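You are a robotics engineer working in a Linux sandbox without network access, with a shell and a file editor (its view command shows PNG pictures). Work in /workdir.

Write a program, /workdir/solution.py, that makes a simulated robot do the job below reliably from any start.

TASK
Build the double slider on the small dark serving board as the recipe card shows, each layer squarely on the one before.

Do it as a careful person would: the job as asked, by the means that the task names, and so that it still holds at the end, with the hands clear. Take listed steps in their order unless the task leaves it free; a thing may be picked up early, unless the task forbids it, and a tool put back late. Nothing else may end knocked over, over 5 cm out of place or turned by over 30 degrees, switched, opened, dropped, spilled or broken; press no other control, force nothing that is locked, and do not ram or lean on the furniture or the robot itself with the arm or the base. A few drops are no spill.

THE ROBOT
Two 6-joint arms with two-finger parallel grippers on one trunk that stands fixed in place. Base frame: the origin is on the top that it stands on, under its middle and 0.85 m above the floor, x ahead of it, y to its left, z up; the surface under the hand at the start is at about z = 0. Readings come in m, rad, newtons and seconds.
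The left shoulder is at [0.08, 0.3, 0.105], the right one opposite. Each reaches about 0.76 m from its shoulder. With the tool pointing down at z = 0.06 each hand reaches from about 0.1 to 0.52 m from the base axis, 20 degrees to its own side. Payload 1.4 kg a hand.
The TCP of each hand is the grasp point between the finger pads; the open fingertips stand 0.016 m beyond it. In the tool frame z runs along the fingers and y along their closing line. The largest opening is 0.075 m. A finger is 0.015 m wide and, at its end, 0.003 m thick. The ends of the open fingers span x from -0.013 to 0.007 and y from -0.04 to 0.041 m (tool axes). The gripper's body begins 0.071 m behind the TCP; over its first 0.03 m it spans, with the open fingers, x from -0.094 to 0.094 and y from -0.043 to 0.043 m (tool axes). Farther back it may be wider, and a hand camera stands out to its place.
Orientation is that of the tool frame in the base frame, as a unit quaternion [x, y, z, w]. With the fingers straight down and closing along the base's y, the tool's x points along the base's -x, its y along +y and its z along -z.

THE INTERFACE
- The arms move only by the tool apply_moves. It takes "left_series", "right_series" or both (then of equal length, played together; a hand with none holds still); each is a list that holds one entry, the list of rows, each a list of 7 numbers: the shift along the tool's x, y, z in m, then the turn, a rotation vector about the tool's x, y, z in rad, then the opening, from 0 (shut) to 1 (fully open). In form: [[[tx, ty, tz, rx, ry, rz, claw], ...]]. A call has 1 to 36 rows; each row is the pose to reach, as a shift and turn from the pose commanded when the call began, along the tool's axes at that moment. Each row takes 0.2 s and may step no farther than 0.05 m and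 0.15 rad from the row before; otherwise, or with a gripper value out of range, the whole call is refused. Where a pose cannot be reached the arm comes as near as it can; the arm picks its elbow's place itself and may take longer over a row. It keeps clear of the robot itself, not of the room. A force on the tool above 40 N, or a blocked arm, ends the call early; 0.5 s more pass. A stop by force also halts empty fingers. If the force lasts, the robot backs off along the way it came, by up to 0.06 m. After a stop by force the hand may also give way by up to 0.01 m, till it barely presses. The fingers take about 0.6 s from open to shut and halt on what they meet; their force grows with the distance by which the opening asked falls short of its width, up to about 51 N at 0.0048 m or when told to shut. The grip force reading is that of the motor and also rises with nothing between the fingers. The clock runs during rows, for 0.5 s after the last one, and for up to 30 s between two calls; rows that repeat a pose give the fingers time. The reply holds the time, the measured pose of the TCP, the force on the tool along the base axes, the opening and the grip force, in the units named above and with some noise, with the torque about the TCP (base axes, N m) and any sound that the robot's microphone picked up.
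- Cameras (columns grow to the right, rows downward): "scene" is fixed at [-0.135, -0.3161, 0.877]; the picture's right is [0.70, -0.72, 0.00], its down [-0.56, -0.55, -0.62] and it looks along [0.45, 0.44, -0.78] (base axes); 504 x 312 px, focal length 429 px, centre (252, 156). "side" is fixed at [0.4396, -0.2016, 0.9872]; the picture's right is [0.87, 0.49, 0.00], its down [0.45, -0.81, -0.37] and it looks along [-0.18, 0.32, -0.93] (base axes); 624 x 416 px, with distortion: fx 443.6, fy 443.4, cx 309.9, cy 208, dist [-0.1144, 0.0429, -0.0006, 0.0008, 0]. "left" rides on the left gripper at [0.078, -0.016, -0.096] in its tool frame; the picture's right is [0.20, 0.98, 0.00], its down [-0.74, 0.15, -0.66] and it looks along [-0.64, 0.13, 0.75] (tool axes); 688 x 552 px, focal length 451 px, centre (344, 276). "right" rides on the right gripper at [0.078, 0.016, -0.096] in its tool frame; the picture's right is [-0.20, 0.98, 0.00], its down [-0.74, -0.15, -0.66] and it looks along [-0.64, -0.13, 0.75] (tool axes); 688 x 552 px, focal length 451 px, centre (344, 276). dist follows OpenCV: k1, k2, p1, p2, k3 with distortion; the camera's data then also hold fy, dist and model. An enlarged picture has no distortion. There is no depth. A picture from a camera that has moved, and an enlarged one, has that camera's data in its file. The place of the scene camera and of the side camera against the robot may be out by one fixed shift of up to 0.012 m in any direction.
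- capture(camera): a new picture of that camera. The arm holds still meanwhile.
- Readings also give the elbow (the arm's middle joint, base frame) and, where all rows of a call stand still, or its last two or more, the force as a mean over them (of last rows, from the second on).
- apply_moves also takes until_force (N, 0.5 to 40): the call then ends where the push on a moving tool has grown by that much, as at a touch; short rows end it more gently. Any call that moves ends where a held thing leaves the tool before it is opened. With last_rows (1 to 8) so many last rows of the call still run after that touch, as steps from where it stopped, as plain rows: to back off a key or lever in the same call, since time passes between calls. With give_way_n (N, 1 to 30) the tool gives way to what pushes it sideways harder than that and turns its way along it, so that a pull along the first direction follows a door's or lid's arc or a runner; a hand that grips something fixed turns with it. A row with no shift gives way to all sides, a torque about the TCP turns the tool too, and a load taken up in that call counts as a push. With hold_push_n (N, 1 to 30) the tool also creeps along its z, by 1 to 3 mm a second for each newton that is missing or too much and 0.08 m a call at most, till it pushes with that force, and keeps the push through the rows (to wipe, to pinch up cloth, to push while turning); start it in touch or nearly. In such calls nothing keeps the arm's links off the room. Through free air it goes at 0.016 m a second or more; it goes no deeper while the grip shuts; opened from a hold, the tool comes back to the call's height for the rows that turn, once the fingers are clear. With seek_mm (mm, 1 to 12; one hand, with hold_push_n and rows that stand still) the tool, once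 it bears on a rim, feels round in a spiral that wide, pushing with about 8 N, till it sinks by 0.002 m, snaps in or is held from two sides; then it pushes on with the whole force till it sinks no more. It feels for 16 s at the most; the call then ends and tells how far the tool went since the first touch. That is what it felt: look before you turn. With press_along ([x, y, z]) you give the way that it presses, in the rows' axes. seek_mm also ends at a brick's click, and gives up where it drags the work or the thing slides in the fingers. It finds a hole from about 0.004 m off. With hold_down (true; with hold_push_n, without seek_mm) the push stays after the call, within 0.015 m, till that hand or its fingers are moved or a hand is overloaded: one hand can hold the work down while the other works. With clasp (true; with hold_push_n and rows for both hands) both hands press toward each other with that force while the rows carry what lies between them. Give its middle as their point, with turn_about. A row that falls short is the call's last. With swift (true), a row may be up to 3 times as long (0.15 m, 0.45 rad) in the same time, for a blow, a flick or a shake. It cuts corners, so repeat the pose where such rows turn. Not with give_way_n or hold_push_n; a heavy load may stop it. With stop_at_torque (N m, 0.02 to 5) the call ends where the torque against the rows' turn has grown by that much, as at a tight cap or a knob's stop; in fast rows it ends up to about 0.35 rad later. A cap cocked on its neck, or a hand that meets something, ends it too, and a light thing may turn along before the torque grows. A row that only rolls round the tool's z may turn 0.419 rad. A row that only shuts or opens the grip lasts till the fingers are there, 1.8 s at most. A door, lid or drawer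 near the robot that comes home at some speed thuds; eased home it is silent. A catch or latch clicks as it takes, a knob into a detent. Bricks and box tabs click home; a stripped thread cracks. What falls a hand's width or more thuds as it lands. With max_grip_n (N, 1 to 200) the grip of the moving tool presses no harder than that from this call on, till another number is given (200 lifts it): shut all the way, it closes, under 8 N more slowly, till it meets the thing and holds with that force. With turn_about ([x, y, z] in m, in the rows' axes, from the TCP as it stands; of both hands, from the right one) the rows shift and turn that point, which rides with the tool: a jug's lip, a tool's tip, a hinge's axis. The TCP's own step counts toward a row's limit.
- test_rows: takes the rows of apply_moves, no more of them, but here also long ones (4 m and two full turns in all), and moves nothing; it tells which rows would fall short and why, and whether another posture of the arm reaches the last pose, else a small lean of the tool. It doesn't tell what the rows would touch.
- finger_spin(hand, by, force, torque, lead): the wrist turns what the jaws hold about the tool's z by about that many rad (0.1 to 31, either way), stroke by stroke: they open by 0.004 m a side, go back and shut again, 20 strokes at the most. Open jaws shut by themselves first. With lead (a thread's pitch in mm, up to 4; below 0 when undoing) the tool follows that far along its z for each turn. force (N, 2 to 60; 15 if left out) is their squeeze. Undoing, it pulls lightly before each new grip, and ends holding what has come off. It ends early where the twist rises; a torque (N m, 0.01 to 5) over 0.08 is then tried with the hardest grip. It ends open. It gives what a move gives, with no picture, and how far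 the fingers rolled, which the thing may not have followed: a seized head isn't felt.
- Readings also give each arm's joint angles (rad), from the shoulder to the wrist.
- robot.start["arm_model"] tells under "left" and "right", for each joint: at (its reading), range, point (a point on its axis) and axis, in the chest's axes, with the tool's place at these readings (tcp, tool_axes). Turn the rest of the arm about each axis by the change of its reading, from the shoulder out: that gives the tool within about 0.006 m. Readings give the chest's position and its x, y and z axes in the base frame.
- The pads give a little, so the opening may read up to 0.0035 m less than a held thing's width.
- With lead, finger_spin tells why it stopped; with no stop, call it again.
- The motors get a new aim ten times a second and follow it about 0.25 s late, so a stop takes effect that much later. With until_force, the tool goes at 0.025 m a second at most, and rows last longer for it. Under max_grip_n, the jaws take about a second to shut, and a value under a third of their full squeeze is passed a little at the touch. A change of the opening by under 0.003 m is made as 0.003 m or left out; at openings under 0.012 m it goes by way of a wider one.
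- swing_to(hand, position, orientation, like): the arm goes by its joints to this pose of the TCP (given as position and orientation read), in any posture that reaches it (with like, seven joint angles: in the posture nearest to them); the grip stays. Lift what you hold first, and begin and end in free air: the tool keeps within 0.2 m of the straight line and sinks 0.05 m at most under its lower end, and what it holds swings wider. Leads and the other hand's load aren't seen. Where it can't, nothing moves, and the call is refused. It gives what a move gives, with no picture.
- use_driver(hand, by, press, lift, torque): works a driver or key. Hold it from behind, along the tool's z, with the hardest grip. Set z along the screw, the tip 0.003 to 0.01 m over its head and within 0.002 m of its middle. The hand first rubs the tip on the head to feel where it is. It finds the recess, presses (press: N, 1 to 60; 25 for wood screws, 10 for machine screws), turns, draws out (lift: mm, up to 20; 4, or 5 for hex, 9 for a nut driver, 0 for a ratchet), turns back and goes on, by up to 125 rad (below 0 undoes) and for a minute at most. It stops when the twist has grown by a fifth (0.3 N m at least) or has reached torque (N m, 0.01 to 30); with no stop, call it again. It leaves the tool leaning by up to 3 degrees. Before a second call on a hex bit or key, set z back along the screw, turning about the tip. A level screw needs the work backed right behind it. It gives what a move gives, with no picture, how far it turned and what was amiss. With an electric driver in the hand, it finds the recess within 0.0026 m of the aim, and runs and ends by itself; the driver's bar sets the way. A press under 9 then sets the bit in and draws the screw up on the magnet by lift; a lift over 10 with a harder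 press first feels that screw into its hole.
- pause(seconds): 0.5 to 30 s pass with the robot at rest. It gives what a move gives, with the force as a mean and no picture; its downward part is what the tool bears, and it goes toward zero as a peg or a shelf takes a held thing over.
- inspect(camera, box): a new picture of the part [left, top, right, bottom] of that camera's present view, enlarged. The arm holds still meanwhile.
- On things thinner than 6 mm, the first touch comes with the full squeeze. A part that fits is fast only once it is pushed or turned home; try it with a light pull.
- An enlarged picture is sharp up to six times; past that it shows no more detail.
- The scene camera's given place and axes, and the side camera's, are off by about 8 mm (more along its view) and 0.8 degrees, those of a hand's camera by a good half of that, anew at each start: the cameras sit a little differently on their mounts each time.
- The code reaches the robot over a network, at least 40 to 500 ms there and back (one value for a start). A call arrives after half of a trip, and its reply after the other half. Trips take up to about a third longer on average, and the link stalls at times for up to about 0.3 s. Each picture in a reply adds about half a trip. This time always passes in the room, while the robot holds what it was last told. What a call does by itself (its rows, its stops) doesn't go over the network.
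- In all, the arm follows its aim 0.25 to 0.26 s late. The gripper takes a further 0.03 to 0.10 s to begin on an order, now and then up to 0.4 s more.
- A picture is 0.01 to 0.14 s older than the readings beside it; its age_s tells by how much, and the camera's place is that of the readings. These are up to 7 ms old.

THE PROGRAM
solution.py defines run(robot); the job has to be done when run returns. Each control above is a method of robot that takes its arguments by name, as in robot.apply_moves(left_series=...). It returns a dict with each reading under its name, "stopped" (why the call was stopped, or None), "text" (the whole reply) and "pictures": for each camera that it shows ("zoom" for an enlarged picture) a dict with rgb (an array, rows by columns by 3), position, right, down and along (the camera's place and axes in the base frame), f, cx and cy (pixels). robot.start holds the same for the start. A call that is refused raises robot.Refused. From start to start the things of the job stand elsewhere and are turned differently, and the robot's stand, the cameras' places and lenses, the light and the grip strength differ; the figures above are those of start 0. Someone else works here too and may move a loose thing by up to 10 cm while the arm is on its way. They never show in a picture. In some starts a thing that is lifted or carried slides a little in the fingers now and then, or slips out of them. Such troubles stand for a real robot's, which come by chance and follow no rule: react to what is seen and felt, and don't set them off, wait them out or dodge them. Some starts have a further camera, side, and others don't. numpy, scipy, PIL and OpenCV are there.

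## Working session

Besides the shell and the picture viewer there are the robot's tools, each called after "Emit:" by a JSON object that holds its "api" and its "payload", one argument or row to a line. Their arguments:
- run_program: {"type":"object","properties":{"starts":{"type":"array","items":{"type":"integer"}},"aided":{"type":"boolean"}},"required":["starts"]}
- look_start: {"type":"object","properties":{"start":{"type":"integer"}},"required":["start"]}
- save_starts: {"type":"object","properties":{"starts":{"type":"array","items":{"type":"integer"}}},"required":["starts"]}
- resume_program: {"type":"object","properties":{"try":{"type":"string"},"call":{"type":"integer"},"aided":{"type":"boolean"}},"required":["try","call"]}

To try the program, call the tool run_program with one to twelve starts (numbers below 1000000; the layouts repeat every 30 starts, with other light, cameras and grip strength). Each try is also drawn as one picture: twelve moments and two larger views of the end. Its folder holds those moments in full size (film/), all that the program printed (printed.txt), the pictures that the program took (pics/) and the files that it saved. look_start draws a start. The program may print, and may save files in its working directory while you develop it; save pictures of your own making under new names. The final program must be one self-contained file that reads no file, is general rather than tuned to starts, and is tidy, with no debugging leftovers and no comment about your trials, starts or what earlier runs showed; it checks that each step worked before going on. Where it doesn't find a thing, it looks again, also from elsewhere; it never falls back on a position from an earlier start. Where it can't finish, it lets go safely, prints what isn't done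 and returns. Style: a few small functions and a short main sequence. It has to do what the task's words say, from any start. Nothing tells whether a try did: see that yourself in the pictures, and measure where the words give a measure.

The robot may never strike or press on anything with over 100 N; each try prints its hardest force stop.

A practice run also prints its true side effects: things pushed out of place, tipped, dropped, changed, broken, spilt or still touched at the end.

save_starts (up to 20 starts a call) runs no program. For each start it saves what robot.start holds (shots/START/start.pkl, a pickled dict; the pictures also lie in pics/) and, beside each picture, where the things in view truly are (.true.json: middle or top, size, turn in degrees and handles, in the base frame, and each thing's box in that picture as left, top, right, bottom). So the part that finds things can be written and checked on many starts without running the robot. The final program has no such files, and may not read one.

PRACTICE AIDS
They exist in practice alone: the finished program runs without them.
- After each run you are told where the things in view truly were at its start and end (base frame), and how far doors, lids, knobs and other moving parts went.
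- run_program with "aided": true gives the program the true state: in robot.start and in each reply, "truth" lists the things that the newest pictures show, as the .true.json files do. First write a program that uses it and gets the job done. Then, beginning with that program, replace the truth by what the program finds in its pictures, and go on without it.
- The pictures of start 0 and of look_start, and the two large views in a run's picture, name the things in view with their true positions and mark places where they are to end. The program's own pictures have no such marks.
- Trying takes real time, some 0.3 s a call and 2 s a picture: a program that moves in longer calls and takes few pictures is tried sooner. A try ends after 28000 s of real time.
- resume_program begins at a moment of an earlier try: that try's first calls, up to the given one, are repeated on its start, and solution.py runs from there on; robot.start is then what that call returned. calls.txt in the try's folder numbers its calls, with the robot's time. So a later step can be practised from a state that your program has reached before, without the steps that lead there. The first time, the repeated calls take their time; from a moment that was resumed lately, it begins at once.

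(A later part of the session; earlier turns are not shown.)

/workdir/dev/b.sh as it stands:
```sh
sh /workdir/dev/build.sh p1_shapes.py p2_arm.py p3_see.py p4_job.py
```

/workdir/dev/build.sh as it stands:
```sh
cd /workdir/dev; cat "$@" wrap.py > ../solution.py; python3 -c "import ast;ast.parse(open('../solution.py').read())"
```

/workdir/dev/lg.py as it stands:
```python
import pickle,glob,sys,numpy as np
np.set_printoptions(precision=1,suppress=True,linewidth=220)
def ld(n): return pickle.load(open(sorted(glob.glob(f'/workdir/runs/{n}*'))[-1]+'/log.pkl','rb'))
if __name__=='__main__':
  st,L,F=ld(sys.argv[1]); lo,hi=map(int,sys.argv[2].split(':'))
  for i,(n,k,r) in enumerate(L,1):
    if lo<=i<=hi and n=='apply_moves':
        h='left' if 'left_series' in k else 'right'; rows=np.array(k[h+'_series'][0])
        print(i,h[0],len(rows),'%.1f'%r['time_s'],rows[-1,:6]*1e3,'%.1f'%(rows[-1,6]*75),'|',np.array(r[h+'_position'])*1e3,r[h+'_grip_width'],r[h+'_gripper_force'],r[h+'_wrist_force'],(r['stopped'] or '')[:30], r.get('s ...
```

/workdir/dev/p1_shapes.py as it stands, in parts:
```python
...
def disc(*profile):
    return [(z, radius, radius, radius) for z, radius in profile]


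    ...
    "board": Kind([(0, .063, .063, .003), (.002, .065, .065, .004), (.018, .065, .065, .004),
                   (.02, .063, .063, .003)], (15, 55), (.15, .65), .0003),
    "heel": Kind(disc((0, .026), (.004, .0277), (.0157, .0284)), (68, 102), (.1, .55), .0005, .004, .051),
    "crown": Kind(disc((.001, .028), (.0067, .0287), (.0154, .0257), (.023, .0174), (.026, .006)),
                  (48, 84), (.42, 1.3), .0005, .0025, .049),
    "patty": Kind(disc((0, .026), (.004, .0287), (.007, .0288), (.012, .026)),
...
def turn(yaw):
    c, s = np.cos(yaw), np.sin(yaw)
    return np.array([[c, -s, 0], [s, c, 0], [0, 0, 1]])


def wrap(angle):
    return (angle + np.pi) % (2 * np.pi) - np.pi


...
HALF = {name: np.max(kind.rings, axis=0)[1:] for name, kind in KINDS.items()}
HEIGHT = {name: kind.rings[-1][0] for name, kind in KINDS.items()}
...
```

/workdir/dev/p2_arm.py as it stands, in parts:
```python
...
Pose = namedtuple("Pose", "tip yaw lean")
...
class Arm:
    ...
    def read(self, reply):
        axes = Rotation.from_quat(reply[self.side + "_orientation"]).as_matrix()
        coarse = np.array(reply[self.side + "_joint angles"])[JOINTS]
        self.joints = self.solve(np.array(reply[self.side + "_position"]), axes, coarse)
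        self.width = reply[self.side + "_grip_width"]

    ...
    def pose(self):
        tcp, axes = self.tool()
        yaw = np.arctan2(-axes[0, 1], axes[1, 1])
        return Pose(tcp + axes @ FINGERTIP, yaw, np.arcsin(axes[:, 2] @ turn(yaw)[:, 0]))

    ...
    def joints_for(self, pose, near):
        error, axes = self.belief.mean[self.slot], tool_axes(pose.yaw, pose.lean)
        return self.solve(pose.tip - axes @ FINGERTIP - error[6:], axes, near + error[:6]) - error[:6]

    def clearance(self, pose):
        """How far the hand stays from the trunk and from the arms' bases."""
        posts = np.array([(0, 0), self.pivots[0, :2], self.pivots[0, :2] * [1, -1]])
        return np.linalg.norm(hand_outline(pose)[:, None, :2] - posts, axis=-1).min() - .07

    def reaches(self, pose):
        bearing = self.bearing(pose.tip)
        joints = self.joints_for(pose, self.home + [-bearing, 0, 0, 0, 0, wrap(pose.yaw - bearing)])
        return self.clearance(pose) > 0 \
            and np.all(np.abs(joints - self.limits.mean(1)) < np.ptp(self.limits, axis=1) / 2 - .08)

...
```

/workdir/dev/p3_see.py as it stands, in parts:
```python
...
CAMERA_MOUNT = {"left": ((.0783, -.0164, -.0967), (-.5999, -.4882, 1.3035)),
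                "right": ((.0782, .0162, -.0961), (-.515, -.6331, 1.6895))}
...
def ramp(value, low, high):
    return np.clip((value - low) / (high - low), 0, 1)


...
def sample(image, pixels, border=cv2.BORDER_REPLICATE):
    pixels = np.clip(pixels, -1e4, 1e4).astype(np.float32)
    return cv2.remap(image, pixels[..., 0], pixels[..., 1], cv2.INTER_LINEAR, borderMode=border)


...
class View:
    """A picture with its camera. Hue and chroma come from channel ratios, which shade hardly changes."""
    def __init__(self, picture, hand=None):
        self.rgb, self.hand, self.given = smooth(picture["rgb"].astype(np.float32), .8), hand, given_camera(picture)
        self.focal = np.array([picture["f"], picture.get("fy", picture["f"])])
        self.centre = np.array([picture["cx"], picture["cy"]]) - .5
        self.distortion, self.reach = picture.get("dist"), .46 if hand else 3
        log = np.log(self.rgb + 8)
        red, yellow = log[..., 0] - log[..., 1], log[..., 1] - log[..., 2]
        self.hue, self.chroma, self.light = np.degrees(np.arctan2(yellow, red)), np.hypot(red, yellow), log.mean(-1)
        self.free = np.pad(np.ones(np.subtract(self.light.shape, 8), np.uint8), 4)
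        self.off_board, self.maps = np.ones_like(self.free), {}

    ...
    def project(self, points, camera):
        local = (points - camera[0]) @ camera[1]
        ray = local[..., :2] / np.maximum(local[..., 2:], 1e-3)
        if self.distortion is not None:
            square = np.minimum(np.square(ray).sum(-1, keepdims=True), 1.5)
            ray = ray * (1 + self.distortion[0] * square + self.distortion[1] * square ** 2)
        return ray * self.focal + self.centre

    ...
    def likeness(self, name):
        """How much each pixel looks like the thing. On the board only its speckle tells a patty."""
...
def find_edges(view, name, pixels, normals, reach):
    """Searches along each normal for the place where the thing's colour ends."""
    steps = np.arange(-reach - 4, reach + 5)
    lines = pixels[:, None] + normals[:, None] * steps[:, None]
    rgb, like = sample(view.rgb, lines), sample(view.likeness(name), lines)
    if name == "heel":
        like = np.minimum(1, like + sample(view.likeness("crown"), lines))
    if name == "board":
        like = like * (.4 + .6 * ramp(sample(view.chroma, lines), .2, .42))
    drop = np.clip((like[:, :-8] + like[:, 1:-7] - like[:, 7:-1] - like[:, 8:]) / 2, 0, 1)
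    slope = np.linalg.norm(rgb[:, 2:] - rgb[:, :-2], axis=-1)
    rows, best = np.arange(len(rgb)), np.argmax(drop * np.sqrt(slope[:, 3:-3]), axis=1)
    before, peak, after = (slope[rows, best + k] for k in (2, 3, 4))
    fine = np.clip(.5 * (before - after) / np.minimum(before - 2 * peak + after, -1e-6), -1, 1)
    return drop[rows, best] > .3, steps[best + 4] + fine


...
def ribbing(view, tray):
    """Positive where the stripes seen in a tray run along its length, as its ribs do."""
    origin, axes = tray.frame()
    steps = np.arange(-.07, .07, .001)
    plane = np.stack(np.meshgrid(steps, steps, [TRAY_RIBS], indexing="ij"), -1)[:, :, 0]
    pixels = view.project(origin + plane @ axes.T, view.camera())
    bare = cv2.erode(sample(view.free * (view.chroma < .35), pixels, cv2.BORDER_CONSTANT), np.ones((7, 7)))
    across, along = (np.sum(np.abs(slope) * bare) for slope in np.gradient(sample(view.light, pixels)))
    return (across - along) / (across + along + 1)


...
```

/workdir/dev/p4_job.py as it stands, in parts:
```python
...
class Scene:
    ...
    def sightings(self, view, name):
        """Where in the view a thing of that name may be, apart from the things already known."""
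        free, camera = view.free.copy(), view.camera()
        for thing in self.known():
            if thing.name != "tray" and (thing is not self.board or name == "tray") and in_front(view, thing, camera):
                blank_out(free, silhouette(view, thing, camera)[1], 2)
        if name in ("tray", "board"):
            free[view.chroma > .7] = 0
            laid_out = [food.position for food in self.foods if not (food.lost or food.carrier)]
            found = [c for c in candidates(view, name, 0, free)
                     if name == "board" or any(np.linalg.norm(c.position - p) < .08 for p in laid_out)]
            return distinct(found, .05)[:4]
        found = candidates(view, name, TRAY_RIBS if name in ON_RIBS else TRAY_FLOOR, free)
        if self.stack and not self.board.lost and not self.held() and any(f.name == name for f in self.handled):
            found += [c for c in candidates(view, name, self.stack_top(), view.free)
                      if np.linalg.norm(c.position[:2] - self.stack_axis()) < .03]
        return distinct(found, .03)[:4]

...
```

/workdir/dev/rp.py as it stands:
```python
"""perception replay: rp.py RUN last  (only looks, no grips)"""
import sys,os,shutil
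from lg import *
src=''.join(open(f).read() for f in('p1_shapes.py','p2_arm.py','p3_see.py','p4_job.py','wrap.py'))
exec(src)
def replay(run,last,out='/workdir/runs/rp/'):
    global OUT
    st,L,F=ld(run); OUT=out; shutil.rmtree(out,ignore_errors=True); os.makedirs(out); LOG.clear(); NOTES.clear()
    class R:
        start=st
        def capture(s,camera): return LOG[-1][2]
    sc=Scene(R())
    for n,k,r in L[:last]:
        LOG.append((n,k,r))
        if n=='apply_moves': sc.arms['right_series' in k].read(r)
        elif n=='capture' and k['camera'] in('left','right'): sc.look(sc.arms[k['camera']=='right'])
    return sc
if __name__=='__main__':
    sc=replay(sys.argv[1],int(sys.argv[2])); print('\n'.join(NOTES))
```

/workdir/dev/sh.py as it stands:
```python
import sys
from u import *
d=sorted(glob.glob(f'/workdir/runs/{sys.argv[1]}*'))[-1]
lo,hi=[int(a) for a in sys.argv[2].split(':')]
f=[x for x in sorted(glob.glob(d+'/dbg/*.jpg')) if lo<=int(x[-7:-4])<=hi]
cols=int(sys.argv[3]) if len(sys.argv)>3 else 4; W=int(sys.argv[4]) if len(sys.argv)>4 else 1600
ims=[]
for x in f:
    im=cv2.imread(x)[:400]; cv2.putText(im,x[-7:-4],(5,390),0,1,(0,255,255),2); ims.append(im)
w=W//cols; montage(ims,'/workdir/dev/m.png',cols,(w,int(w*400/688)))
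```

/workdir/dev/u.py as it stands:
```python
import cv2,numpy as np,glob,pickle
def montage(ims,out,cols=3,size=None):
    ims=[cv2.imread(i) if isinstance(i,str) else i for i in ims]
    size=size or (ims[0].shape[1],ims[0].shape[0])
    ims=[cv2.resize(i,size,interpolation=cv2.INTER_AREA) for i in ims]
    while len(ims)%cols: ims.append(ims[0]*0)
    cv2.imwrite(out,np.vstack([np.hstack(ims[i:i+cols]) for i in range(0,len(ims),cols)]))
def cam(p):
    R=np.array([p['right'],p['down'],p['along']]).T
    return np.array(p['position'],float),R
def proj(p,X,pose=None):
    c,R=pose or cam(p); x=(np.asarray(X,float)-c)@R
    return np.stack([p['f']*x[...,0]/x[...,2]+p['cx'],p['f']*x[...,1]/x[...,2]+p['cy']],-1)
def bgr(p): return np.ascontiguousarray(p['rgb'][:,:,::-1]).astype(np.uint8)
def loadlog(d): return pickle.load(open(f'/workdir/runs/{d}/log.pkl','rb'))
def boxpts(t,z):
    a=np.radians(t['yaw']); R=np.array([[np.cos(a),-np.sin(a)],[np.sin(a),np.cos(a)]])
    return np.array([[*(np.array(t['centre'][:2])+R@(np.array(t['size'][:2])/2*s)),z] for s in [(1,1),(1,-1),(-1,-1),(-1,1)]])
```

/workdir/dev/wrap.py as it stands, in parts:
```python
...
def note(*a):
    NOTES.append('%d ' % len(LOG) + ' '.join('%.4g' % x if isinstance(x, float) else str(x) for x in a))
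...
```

```bash
cd /workdir/dev && grep -n "try" ../runs/019_start4/notes.txt | head -24 | cut -c1-130; python3 sh.py 019_start4 5:22 3 1500; cat > t4.py <<'EOF'
from rp import *
sc=replay('019_start6',2)
for arm in sc.arms:
  for sw in (-1.6,-1,0,1,1.6):
    b=.37; pose=Pose(np.r_[arm.pivots[0,:2]+.19*turn(b)[:2,0],.11],b+sw,0)
    for sg in (1,-1):
        j=arm.joints_for(pose, arm.home+[-b,0,0,0,0,sg*sw]); print(arm.side,sw,sg,np.round(j,2).tolist(),arm.reaches(pose),round(arm.clearance(pose),3))
  print(arm.limits.round(2).tolist(), arm.pivots[0].round(3).tolist())
EOF
python3 t4.py
```

```text
3:5     try crown 0.9495378 [ 362. -232.    4.] 1.00 1.00/1.00
4:5     try patty 0.93691504 [ 278. -304.    4.] 1.00 1.00/1.00
5:5     try patty 0.52399933 [472. -94.   4.] 0.60 0.60/0.62
6:5     try heel 0.43202826 [ 284. -226.    4.] 1.00 1.00/1.00
7:5     try tray 0.7828775 [ 330. -262.    0.] 0.76 0.85/0.90 0.81 0.64/0.87
8:5     try tray 0.6383958 [ 320. -254.    0.] 0.82 0.64/0.87 0.76 0.85/0.90
9:5     try tray 0.56131226 [ 268. -252.    0.] 0.93 0.40/0.54 0.12 0.64/0.47
10:5     try tray 0.52187085 [ 378. -254.    0.] 0.54 0.50/0.62 0.59 0.68/0.90
14:9     try cheddar 0.9349505 [232. 102.  12.] 1.00 1.00/0.97
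15:9     try patty 0.44680092 [ 378. -292.    4.] 0.94 0.94/0.36
16:9     try patty 0.43444437 [364. -22.   4.] 0.42 0.42/1.00
17:9     try tray 0.45835382 [ 344. -228.    0.] 0.95 0.38/0.46 -0.14 0.47/0.45
18:9     try tray 0.37405434 [ 328. -188.    0.] -0.35 0.21/0.71 0.85 0.27/0.73
22:14     try patty 0.43189907 [364. -24.   4.] 0.50 0.50/1.00
23:14     try tomato 0.41277966 [234. 166.  12.] 0.00 0.00/0.00
24:14     try patty 0.37113166 [ 364. -112.    4.] 0.43 0.43/1.00
25:14     try tray 0.4117492 [ 328. -184.    0.] -0.38 0.19/0.72 0.84 0.24/0.74
26:14     try tray 0.3502096 [ 392. -186.    0.] -0.45 0.22/0.81 0.08 0.13/0.78
30:18     try lettuce 0.8388844 [332. 184.  12.] 0.92 0.92/0.63
34:20     try tomato 0.93972594 [236. 182.  12.] 0.91 0.91/1.00
35:20     try patty 0.41818887 [498.  42.   4.] 0.00 0.00/0.00
36:20     try tray 0.54108495 [280. 138.   0.] 1.67 0.97/0.57 -0.15 0.57/0.66
40:22     try board 0.6248748 [312. -50.   0.] 0.93 0.93/0.78
41:22     try cheddar 0.8508861 [318.  96.  12.] 1.00 1.00/0.63
left -1.6 1 [-0.15, -0.3, 2.08, 1.37, 1.57, -1.38] True 0.06
left -1.6 -1 [-0.15, -0.3, 2.08, 1.37, 1.57, 4.91] True 0.06
left -1 1 [-0.2, -0.21, 2.01, 1.34, 1.57, -0.83] True 0.068
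left -1 -1 [-0.2, -0.21, 2.01, 1.34, 1.57, -0.83] True 0.068
left 0 1 [-0.37, -0.15, 1.96, 1.33, 1.57, -0.0] True 0.025
left 0 -1 [-0.37, -0.15, 1.96, 1.33, 1.57, -0.0] True 0.025
left 1 1 [-0.54, -0.21, 2.01, 1.34, 1.57, 0.83] True 0.068
left 1 -1 [-0.54, -0.21, 2.01, 1.34, 1.57, 0.83] True 0.068
left 1.6 1 [-0.59, -0.3, 2.08, 1.37, 1.57, 1.38] True 0.06
left 1.6 -1 [-0.59, -0.3, 2.08, 1.37, 1.57, -4.91] True 0.06
[[-2.58, 3.02], [-1.54, 2.06], [0.03, 3.05], [-1.54, 1.54], [0.03, 3.11], [-2.06, 2.06]] [0.06, 0.3, 0.064]
right -1.6 1 [0.15, -0.3, 2.08, 1.37, 1.57, 1.38] True 0.06
right -1.6 -1 [0.15, -0.3, 2.08, 1.37, 1.57, 1.38] True 0.06
right -1 1 [0.2, -0.21, 2.01, 1.34, 1.57, 0.83] True 0.068
right -1 -1 [0.2, -0.21, 2.01, 1.34, 1.57, 0.83] True 0.068
right 0 1 [0.37, -0.15, 1.96, 1.33, 1.57, 0.0] True 0.025
right 0 -1 [0.37, -0.15, 1.96, 1.33, 1.57, 0.0] True 0.025
right 1 1 [0.54, -0.21, 2.01, 1.34, 1.57, -0.83] True 0.068
right 1 -1 [0.54, -0.21, 2.01, 1.34, 1.57, -0.83] True 0.068
right 1.6 1 [0.59, -0.3, 2.08, 1.37, 1.57, 4.91] False 0.06
right 1.6 -1 [0.59, -0.3, 2.08, 1.37, 1.57, -1.38] False 0.06
[[-2.58, 3.02], [-1.54, 2.06], [0.03, 3.05], [-1.54, 1.54], [0.03, 3.11], [-2.06, 2.06]] [0.06, -0.3, 0.064]
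```

View /workdir/dev/m.png

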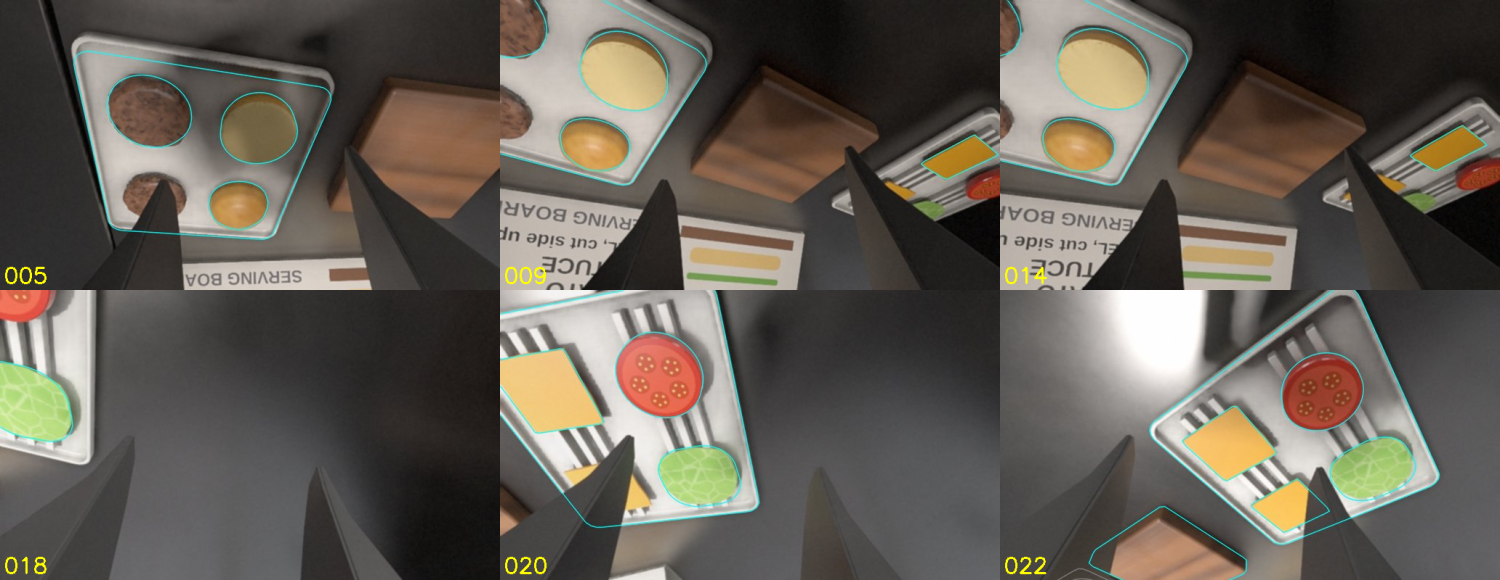

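```bash
cd /workdir/dev && cat > cs.py <<'EOF'
"""colour stats of tracked things in runs, with and without white balance"""
import sys
from rp import *
def neutral(rgb):
    log=np.log(rgb[:455:4,::4]+8); r,y=log[...,0]-log[...,1],log[...,1]-log[...,2]
    m=(np.hypot(r,y)<.25)&(rgb[:455:4,::4].max(-1)<245)&(rgb[:455:4,::4].mean(-1)>50)
    return np.median(r[m]),np.median(y[m]),m.mean()
rows={}
for run in sys.argv[1:]:
    st,L,F=ld(run)
    per={}
    for (n,side,tool,things) in F:
        r=L[n-1][2]; pic=r['pictures'][side]; v=View(pic)
        off,turned=CAMERA_MOUNT[side]; cam=(tool[0]+tool[1]@off, tool[1]@Rotation.from_rotvec(turned).as_matrix())
        nr,ny,sh=neutral(v.rgb); per.setdefault((side,'N'),[]).append((nr,ny,nr,ny))
        log=np.log(v.rgb+8); R,Y=log[...,0]-log[...,1],log[...,1]-log[...,2]
        for name,pos,yaw,car in things:
            if car!='NoneType' or name=='tray': continue
            g=np.array([(x,y,HEIGHT[name]) for x in(-.4,-.2,0,.2,.4) for y in(-.4,-.2,0,.2,.4)])*[HALF[name][0],HALF[name][0],1]
            if name=='board': g=np.array([(x,y,.02) for x in np.linspace(-.055,.055,8) for y in np.linspace(-.055,.055,8) if max(abs(x),abs(y))>.04])@turn(yaw).T
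            px=v.project(pos+g,cam)
            if px.min()<5 or px[:,0].max()>680 or px[:,1].max()>250: continue
            a,b=np.median(sample(R,px[None])),np.median(sample(Y,px[None]))
            per.setdefault((side,name),[]).append((a,b,a-nr,b-ny))
    for side in('left','right'):
        s=run+' '+side[0]
        for name in('N','board','heel','crown','patty','tomato','cheddar','lettuce'):
            if (side,name) in per:
                a,b,c,d=np.median(per[side,name],0)
                s+=' | N %.2f %.2f'%(a,b) if name=='N' else ' | %s %3.0f %.2f>%3.0f %.2f'%(name[:2],np.degrees(np.arctan2(b,a)),np.hypot(a,b),np.degrees(np.arctan2(d,c)),np.hypot(c,d))
        print(s[4:])
EOF
python3 cs.py 010_start0 010_start3 011_start1 011_start2 011_start4 011_start5 011_start6 011_start7 017_start35 019_start4 019_start6
```

```text
start0 l | N 0.02 0.03 | to  26 1.28> 25 1.24 | ch  71 1.21> 71 1.17 | le 110 0.81>113 0.78
start0 r | N 0.04 0.03 | he  71 0.45> 75 0.41 | cr  61 0.78> 62 0.74 | pa  29 0.42> 28 0.37
start3 l | N 0.04 0.04 | to  20 1.12> 19 1.08 | ch  71 1.04> 72 0.99 | le 108 0.77>111 0.76
start3 r | N 0.00 0.02 | he  74 0.45> 73 0.43 | cr  68 0.71> 67 0.69 | pa  29 0.37> 27 0.37 | ch  77 1.57> 77 1.54
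start1 l | N -0.01 0.02 | ch  74 1.24> 74 1.23 | le 112 0.77>107 0.82
start1 r | N -0.01 0.02 | he  78 0.39> 77 0.37 | cr  63 0.74> 62 0.73 | pa  31 0.37> 28 0.36
start2 l | N -0.05 -0.07
start2 r | N -0.00 0.02 | he  76 0.42> 75 0.40 | cr  65 0.77> 65 0.75 | pa  30 0.39> 27 0.39 | to  25 1.22> 24 1.22 | ch  70 1.08> 70 1.06 | le 115 0.67>116 0.65
start4 l | N -0.01 -0.03 | to  19 1.12> 18 1.10 | ch  71 1.08> 71 1.04 | le 111 0.81>109 0.82
start4 r | N 0.05 0.05 | bo  38 0.54> 36 0.46 | he  69 0.48> 74 0.41 | cr  64 0.88> 66 0.80 | pa  30 0.43> 27 0.35 | ch  75 1.77> 76 1.70
start5 l | N 0.01 0.01 | to  21 1.20> 21 1.17 | ch  69 0.96> 69 0.95 | le 111 0.77>112 0.76
start5 r | N -0.06 -0.02 | he  79 0.40> 73 0.45 | cr  70 0.67> 66 0.71 | pa  25 0.27> 25 0.34 | ch  79 0.82> 75 0.84
start6 l | N 0.01 0.02 | he  73 0.43> 74 0.41 | cr  75 0.45> 75 0.43 | ch  74 1.09> 74 1.07 | le 112 0.78>113 0.77
start6 r | N -0.03 -0.00 | he  79 0.39> 76 0.40 | cr  67 0.72> 65 0.73 | pa  30 0.34> 28 0.37 | ch  80 1.53> 80 1.53
start7 l | N -0.03 0.00 | bo  37 0.36> 35 0.39 | ch  74 1.10> 73 1.10 | le 115 0.77>113 0.75
start7 r | N -0.02 0.02 | bo  42 0.45> 38 0.45 | he  84 0.33> 81 0.31 | cr  70 0.72> 68 0.70 | pa  31 0.36> 27 0.37 | to  29 1.26> 28 1.26 | ch  77 1.56> 76 1.54
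start35 l | N -0.01 0.04 | ch  72 1.10> 71 1.07 | le 114 0.81>115 0.77
start35 r
start4 l | N 0.02 0.01 | to  19 1.13> 18 1.10 | ch  68 0.83> 69 0.80 | le 109 0.74>109 0.75
start4 r | N 0.06 0.06 | he  70 0.47> 75 0.40 | cr  64 0.88> 66 0.80 | pa  30 0.43> 27 0.36 | ch  75 1.76> 76 1.69
start6 l | N -0.00 -0.01 | ch  72 1.06> 72 1.04 | le 112 0.73>113 0.72
start6 r | N -0.03 -0.00 | he  78 0.39> 75 0.40 | cr  68 0.74> 67 0.74 | pa  30 0.35> 28 0.38 | ch  83 1.27> 83 1.26 | le 115 0.74>114 0.74
```

```bash
cd /workdir/dev && python3 - <<'EOF'
def sub(f, a, b):
    s = open(f).read(); assert s.count(a) == 1, (f, a, s.count(a)); open(f, 'w').write(s.replace(a, b))
sub('p3_see.py', '''        self.hue, self.chroma, self.light = np.degrees''', '''        grey = (np.hypot(red, yellow) < .25) & (np.abs(self.rgb.max(-1) - 145) < 100)
        if grey.mean() > .02:
            red, yellow = red - np.median(red[grey]), yellow - np.median(yellow[grey])
        self.hue, self.chroma, self.light = np.degrees''')
sub('p3_see.py', 'return (across - along) / (across + along + 1)', 'note("      rib", across / (bare.sum() + 1), along / (bare.sum() + 1), int(bare.sum()))\n    return (across - along) / (across + along + 1)')
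sub('p2_arm.py', '''        joints = self.joints_for(pose, self.home + [-bearing, 0, 0, 0, 0, wrap(pose.yaw - bearing)])
''', '''        guess = self.home + self.hinges[:, 2] * [bearing, 0, 0, 0, 0, wrap(pose.yaw - bearing)]
        joints = self.joints_for(pose, guess)
''')
sub('p1_shapes.py', '(15, 55), (.15, .65), .0003),', '(15, 55), (.15, .8), .0003),')
sub('p1_shapes.py', '(68, 102), (.1, .55)', '(64, 102), (.1, .55)')
sub('p1_shapes.py', '(48, 84), (.42, 1.3)', '(48, 84), (.5, 1.3)')
sub('p4_job.py', 'free[view.chroma > .7] = 0', 'free[view.chroma > .85] = 0')
EOF
python3 t4.py | awk '{print $1,$2,$(NF-1)}' | tr '\n' ';'; echo; for r in 019_start4:22 019_start6:32 011_start7:45 011_start2:45; do python3 rp.py ${r%:*} ${r#*:} | grep -v "fill\|look" | cut -c1-120 | grep "rib\|tray\|board\|heel\|crown" | head -40; echo; done
```

```text
left -1.6 True;left -1.6 True;left -1 True;left -1 True;left 0 True;left 0 True;left 1 True;left 1 True;left 1.6 True;left 1.6 True;[[-2.58, 3.02], 0.3,;right -1.6 True;right -1.6 True;right -1 True;right -1 True;right 0 True;right 0 True;right 1 True;right 1 True;right 1.6 True;right 1.6 True;[[-2.58, 3.02], -0.3,;
5     try board 0.5512905 [298. -92.   0.] 0.96 0.96/0.49
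5     try heel 0.98619187 [ 292. -218.    4.] 0.96 0.96/1.00
5     try crown 0.87729037 [ 376. -224.    4.] 1.00 1.00/1.00
5       rib 0.01584 0.01796 6872
5       rib 0.02063 0.01696 7871
5     try tray 0.73507816 [ 332. -260.    0.] 0.78 0.84/0.90 0.62 0.53/0.86
5       rib 0.0539 0.02943 12563
5       rib 0.01815 0.05603 10978
5     try tray 0.5564452 [ 270. -250.    0.] 0.50 0.21/0.24 0.14 0.65/0.48
5       rib 0.02713 0.01542 9858
5       rib 0.01534 0.02705 9856
5     try tray 0.54646665 [ 382. -252.    0.] 0.27 0.00/0.24 -0.28 0.00/0.00
9       rib 0.03943 0.02488 8365
9       rib 0.01735 0.03067 10581
9     try tray 0.49416804 [ 330. -186.    0.] 0.27 0.04/0.14 0.00 0.28/0.33
9       rib 0.02331 0.04627 9771
9       rib 0.05116 0.0132 9294
9     try tray 0.38164407 [ 320. -176.    0.] -0.22 0.11/0.12 0.63 0.05/0.15
14       rib 0.04848 0.01072 9565
14       rib 0.01766 0.0262 9212
14     try tray 0.44453716 [ 330. -182.    0.] 0.75 0.11/0.11 -0.01 0.18/0.29
14       rib 0.02006 0.04126 9555
14       rib 0.04297 0.01804 10535
14     try tray 0.38496298 [ 324. -178.    0.] -0.20 0.14/0.26 0.41 0.00/0.20
14       rib 0.06908 0.02476 2123
14       rib 0.02523 0.08246 2300
14     try tray 0.36777696 [272. 132.   0.] 1.24 0.77/0.45 -0.53 0.00/0.00
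20       rib 0.07751 0.01358 4214
20       rib 0.01211 0.07577 4272
20     try tray 0.54289216 [274. 146.   0.] 1.66 0.96/0.57 -0.15 0.57/0.66

9     try heel 0.3652895 [478. 102.   4.] 0.27 0.27/1.00
9       rib 0.02891 0.03514 9604
9       rib 0.01862 0.02863 9829
9     try tray 0.44724327 [278. 166.   0.] 0.21 0.31/0.78 0.21 0.42/0.75
9       rib 0.01865 0.02865 9834
9       rib 0.02909 0.0337 9638
9     try tray 0.43776906 [284. 174.   0.] 0.21 0.42/0.75 0.24 0.31/0.78
9       rib 0.009578 0.07596 5979
9       rib 0.08068 0.009539 4973
9     try tray 0.42067423 [224. 168.   0.] -0.04 0.74/0.45 1.79 1.00/0.39
9       rib 0.08072 0.009653 4979
9       rib 0.01003 0.07557 6059
9     try tray 0.4032193 [214. 174.   0.] 1.78 1.00/0.39 -0.03 0.74/0.45
11     try board 0.7439128 [168.  -2.   0.] 0.95 0.95/0.53
11     try crown 0.47720128 [170. 136.   4.] 0.30 0.30/1.00
11       rib 0.06218 0.01799 5236
11       rib 0.01978 0.05895 6019
11     try tray 0.3569247 [214. 176.   0.] 1.38 0.83/0.51 -0.22 0.28/0.58
13     try crown 0.5784446 [ 252. -146.    4.] 0.62 0.62/1.00
13     try heel 0.520024 [ 260. -170.    4.] 0.00 0.00/0.00
17     try heel 0.37808374 [482. 100.   4.] 0.29 0.29/1.00
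21     try crown 0.9146274 [ 260. -160.    4.] 0.88 0.88/0.84
23     try heel 0.9893865 [ 174. -166.    4.] 0.83 0.83/1.00
23       rib 0.007719 0.01061 5873
23       rib 0.008954 0.006532 5915
23     try tray 0.49956378 [ 224. -194.    0.] 0.84 1.00/0.33 0.90 0.75/0.32
23       rib 0.01363 0.007776 4897
23       rib 0.008705 0.01764 5471
23     try tray 0.3654949 [ 160. -212.    0.] 0.95 0.68/0.17 0.33 0.67/0.19
26       rib 0.01971 0.01562 4744
26       rib 0.02134 0.02076 5720
26     try tray 0.6541965 [ 224. -202.    0.] 0.91 0.80/0.84 0.50 0.48/0.78

5     try board 0.46918988 [278. -96.   0.] 0.61 0.61/0.43
5     try heel 0.9889974 [ 290. -220.    4.] 0.94 0.94/1.00
5     try crown 0.84062165 [ 378. -218.    4.] 1.00 1.00/1.00
5       rib 0.01901 0.01841 7065
5       rib 0.02617 0.01872 7968
5     try tray 0.7469471 [ 330. -264.    0.] 1.01 0.99/0.88 0.88 0.71/0.86
5       rib 0.01553 0.03811 10968
5       rib 0.0396 0.03831 12088
5     try tray 0.48942178 [ 268. -264.    0.] -0.06 0.36/0.07 0.18 0.17/0.23
5       rib 0.02859 0.01517 8717
5       rib 0.01463 0.02874 9025
5     try tray 0.4190458 [ 400. -270.    0.] 0.31 0.00/0.38 -0.24 0.09/0.27
9     try board 0.69139254 [278. -60.   0.] 0.94 0.94/0.98
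9       rib 0.06637 0.01824 3006
9       rib 0.01515 0.05965 3840
9     try tray 0.39129803 [272. 118.   0.] 1.33 0.76/0.42 0.10 0.70/0.43
19     try heel 0.56935024 [ 302. -216.    4.] 0.23 0.23/0.90
21     try heel 0.5113201 [264. -92.   4.] 0.35 0.35/0.90
21     try heel 0.46230435 [288. -68.   4.] 0.27 0.27/0.93
21     try heel 0.36250463 [256. -62.   4.] 0.34 0.34/0.93
23     try heel 0.560833 [290. -54.   4.] 0.53 0.53/0.74
26     try heel 0.6641558 [292. -56.   4.] 1.00 1.00/0.65
35       rib 0.01649 0.07322 5948
35       rib 0.07789 0.01453 5283
35     try tray 0.44008163 [294. 138.   0.] -0.27 0.36/0.53 1.68 1.00/0.49

5     try board 0.56876606 [ 354. -256.    0.] 1.00 1.00/0.46
5     try heel 0.98260045 [ 428. -362.    4.] 0.52 0.52/1.00
5     try crown 0.4965062 [ 470. -286.    4.] 0.67 0.67/0.41
5       rib 0.02538 0.02666 5132
5       rib 0.02978 0.01987 6437
5     try tray 0.9524202 [ 480. -354.    0.] 0.95 0.98/0.83 1.10 0.90/0.84
5       rib 0.01584 0.03005 5080
5       rib 0.02504 0.01698 4811
5     try tray 0.53695494 [ 514. -310.    0.] 0.23 0.54/0.61 1.03 0.84/0.75
10     try heel 0.9022124 [ 440. -366.    4.] 0.55 0.55/1.00
10     try crown 0.67226064 [ 476. -294.    4.] 0.75 0.75/0.55
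31     try heel 0.92520875 [ 436. -376.    4.] 0.50 0.50/1.00
33     try heel 0.89138615 [ 430. -374.    4.] 0.53 0.53/0.86
39     try heel 0.94173217 [ 432. -372.    4.] 0.55 0.55/1.00
41     try heel 0.80598634 [ 432. -368.    4.] 0.39 0.39/0.57
44     try heel 0.9740325 [ 434. -372.    4.] 0.60 0.60/1.00
```

```bash
cd /workdir/dev && cat > lk.py <<'EOF'
"""lk.py RUN n name[,name] : picture, hue, chroma, likeness"""
from rp import *
from u import montage
st,L,F=ld(sys.argv[1]); ims=[]
for n in map(int,sys.argv[2].split(',')):
    r=L[n-1][2]; v=View(list(r['pictures'].values())[0])
    ims+=[(255*(np.clip(v.rgb[:,:,::-1],0,255)/255)**.7).astype(np.uint8), cv2.applyColorMap(np.clip(v.hue*2,0,255).astype(np.uint8),cv2.COLORMAP_TURBO), cv2.applyColorMap(np.clip(v.chroma*255,0,255).astype(np.uint8),cv2.COLORMAP_TURBO)]
    ims.append(np.dstack([(255*np.clip(v.likeness(k),0,1)).astype(np.uint8) for k in (sys.argv[3].split(',')*3)[:3]]))
montage([i[:400] for i in ims],'m.png',2,(760,442))
EOF
python3 lk.py 011_start2 5 heel,heel,crown; grep "try\|look" ../runs/011_start2/notes.txt | head -8 | cut -c1-120
```

```text
5     try board 0.5688151 [ 354. -256.    0.] 1.00/0.46
5     try heel 0.98365045 [ 428. -362.    4.] 0.61/1.00
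5     try patty 0.90005946 [ 482. -410.    4.] 0.83/1.00
5     try patty 0.5676125 [ 538. -342.    4.] 0.83/0.50
5     try crown 0.5203428 [ 470. -286.    4.] 0.86/0.47
5     try tray 0.91358364 [ 480. -354.    0.] 0.98/0.83 0.93/0.81
5     try tray 0.6035905 [ 448. -398.    0.] 0.22/0.35 0.19/0.40
5     try tray 0.57373834 [ 448. -406.    0.] 0.12/0.53 0.22/0.34
```

View /workdir/dev/m.png

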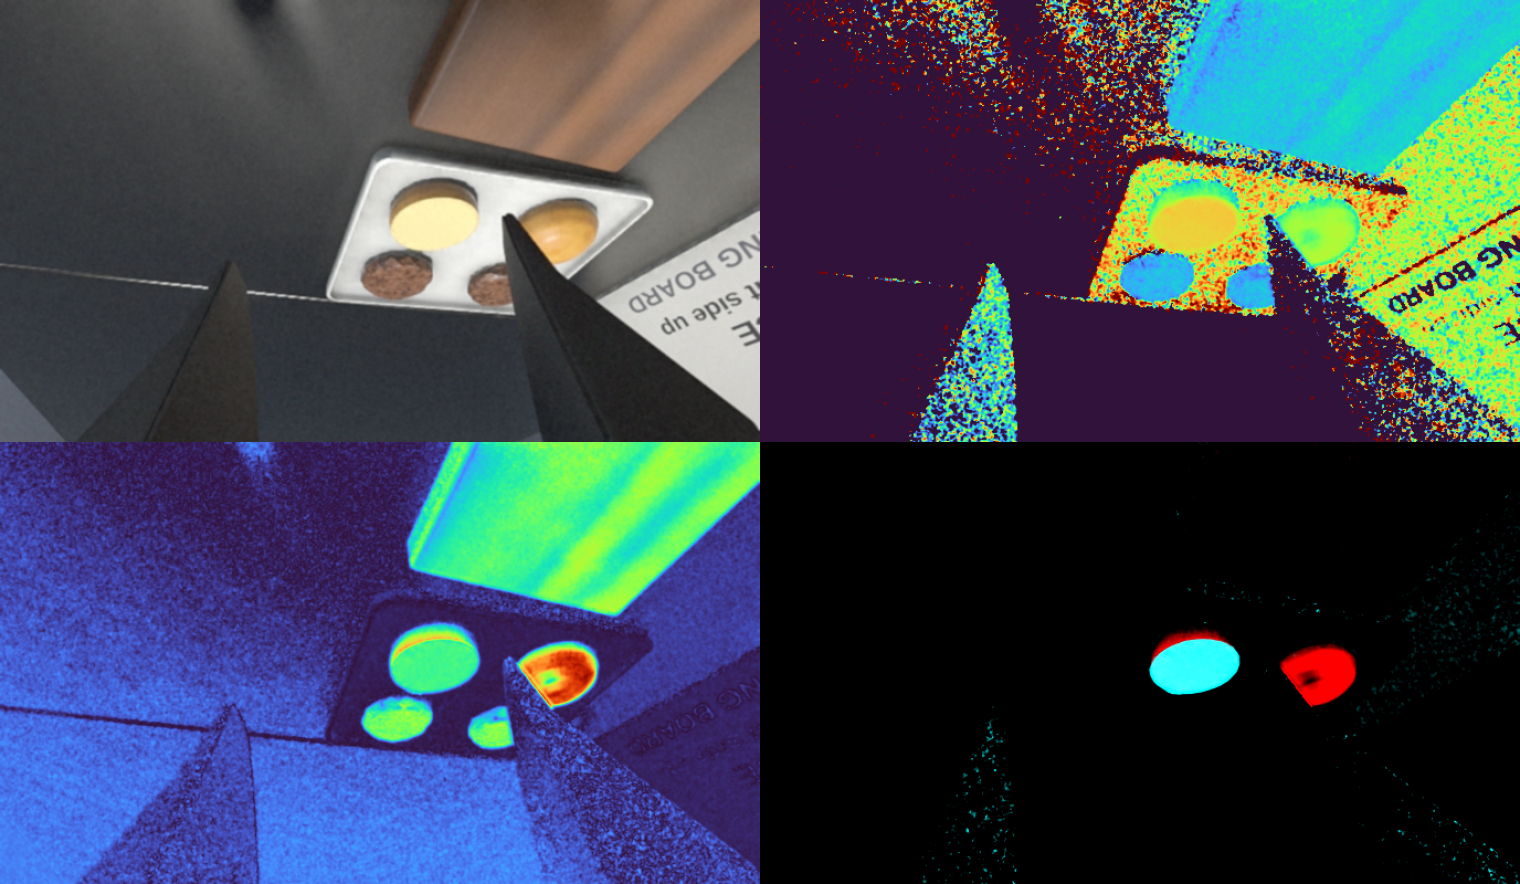

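```bash
cd /workdir/dev && python3 - <<'EOF'
def sub(f, a, b):
    s = open(f).read(); assert s.count(a) == 1, (f, a, s.count(a)); open(f, 'w').write(s.replace(a, b))
sub('p1_shapes.py', 'disc((0, .026), (.004, .0277), (.0157, .0284))', 'disc((.0157, .0284))')
sub('p3_see.py', '''    if name == "heel":
        like = np.minimum(1, like + sample(view.likeness("crown"), lines))
''', '')
sub('p3_see.py', '''note("      rib", across / (bare.sum() + 1), along / (bare.sum() + 1), int(bare.sum()))
    return (across - along) / (across + along + 1)''', 'return ramp((across - along) / (bare.sum() + 300), .02, .045)')
sub('p3_see.py', '"""Positive where the stripes seen in a tray run along its length, as its ribs do."""', '"""How clearly the tray shows ribs that run along its length."""')
EOF
for r in 019_start4:32 019_start6:32 011_start7:30 011_start2:35 011_start1:30 011_start5:30 010_start0:30 010_start3:30; do python3 rp.py ${r%:*} ${r#*:} | grep -o "hee [0-9./]*\|try heel.*\|GONE-heel.*" | sed 's/try heel \(0...\).*]/T\1/; s/hee //' | tr '\n' ' '; echo; done
```

```text
T0.98 1.00 1.00/1.00 1.00/1.00 1.00/1.00 1.00/1.00 1.00/1.00 1.00/1.00 0.97/1.00 
T0.36 0.25 0.25/1.00 T0.52 0.00 0.00/0.00 T0.37 0.33 0.33/1.00 T0.98 1.00 1.00/1.00 1.00/1.00 1.00/1.00 1.00/1.00 1.00/1.00 
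T0.98 1.00 1.00/1.00 1.00/1.00 1.00/0.86 1.00/1.00 1.00/1.00 0.97/1.00 T0.56 0.36 0.36/0.88 GONE-heel 0.02/0.96 T0.51 0.37 0.37/0.90 T0.46 0.31 0.31/0.98 T0.36 0.32 0.32/0.82 T0.56 0.55 0.55/0.74 T0.66 1.00 1.00/0.65 1.00/0.65 0.98/1.00 
T0.98 1.00 1.00/1.00 1.00/1.00 0.97/1.00 0.93/1.00 0.93/0.85 
T0.98 1.00 1.00/1.00 1.00/1.00 0.98/1.00 1.00/1.00 0.98/1.00 T0.53 0.32 0.32/0.90 GONE-heel 0.01/0.97 T0.51 0.40 0.40/0.89 T0.46 0.28 0.28/0.98 T0.35 0.28 0.28/1.00 T0.57 0.55 0.55/0.71 T0.67 0.89 0.89/0.65 0.89/0.65 1.00/1.00 
T0.98 1.00 1.00/1.00 1.00/1.00 1.00/0.56 1.00/0.44 
T0.98 1.00 1.00/1.00 1.00/1.00 1.00/1.00 1.00/1.00 1.00/1.00 T0.58 0.34 0.34/0.92 GONE-heel 0.02/0.96 T0.53 0.38 0.38/0.90 T0.48 0.27 0.27/1.00 T0.59 0.57 0.57/0.71 T0.70 0.92 0.92/0.65 0.92/0.65 1.00/1.00 
T0.97 0.98 0.98/1.00 0.98/1.00 1.00/0.62 1.00/0.56 1.00/1.00 0.99/1.00 
```

```bash
cd /workdir/dev && sh b.sh
cat > sm.py <<'EOF'
"""sm.py RUN : summary of each try in a run"""
import sys,glob,re,pickle,numpy as np
for d in sorted(glob.glob(f'/workdir/runs/{sys.argv[1]}*')):
    N=open(d+'/notes.txt').read().split('\n'); out=[]
    for l in N:
        w=l.split()
        if len(w)<2: continue
        if w[1]=='plan': out.append('\n  %s %s %s%.2f/%.1f'%(w[0],w[2][:3],w[3][0],float(w[4]),float(w[5])))
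        elif w[1] in('taken','held','release','placed'): out.append(w[1][0].upper()+','.join('%.0f'%float(x) for x in re.findall(r'-?[\d.]+',l.split('[')[1].split(']')[0])[:3]))
        elif w[1]=='miss': out.append('m' if float(w[2]) else 'd')
        elif w[1]=='survey': out.append('S'+w[2][:3])
        elif w[1] in('approach','too','Traceback'): out.append('<'+' '.join(w)+'>')
        elif w[1]=='SAYS': out.append('{'+w[0]+' '+' '.join(w[2:])[:38]+'}')
        for g in re.findall(r'GONE-(\w+)',l): out.append('%s:GONE-%s'%(w[0],g[:3]))
    print(d[14:],*out)
EOF
```

```text
(no output)
```

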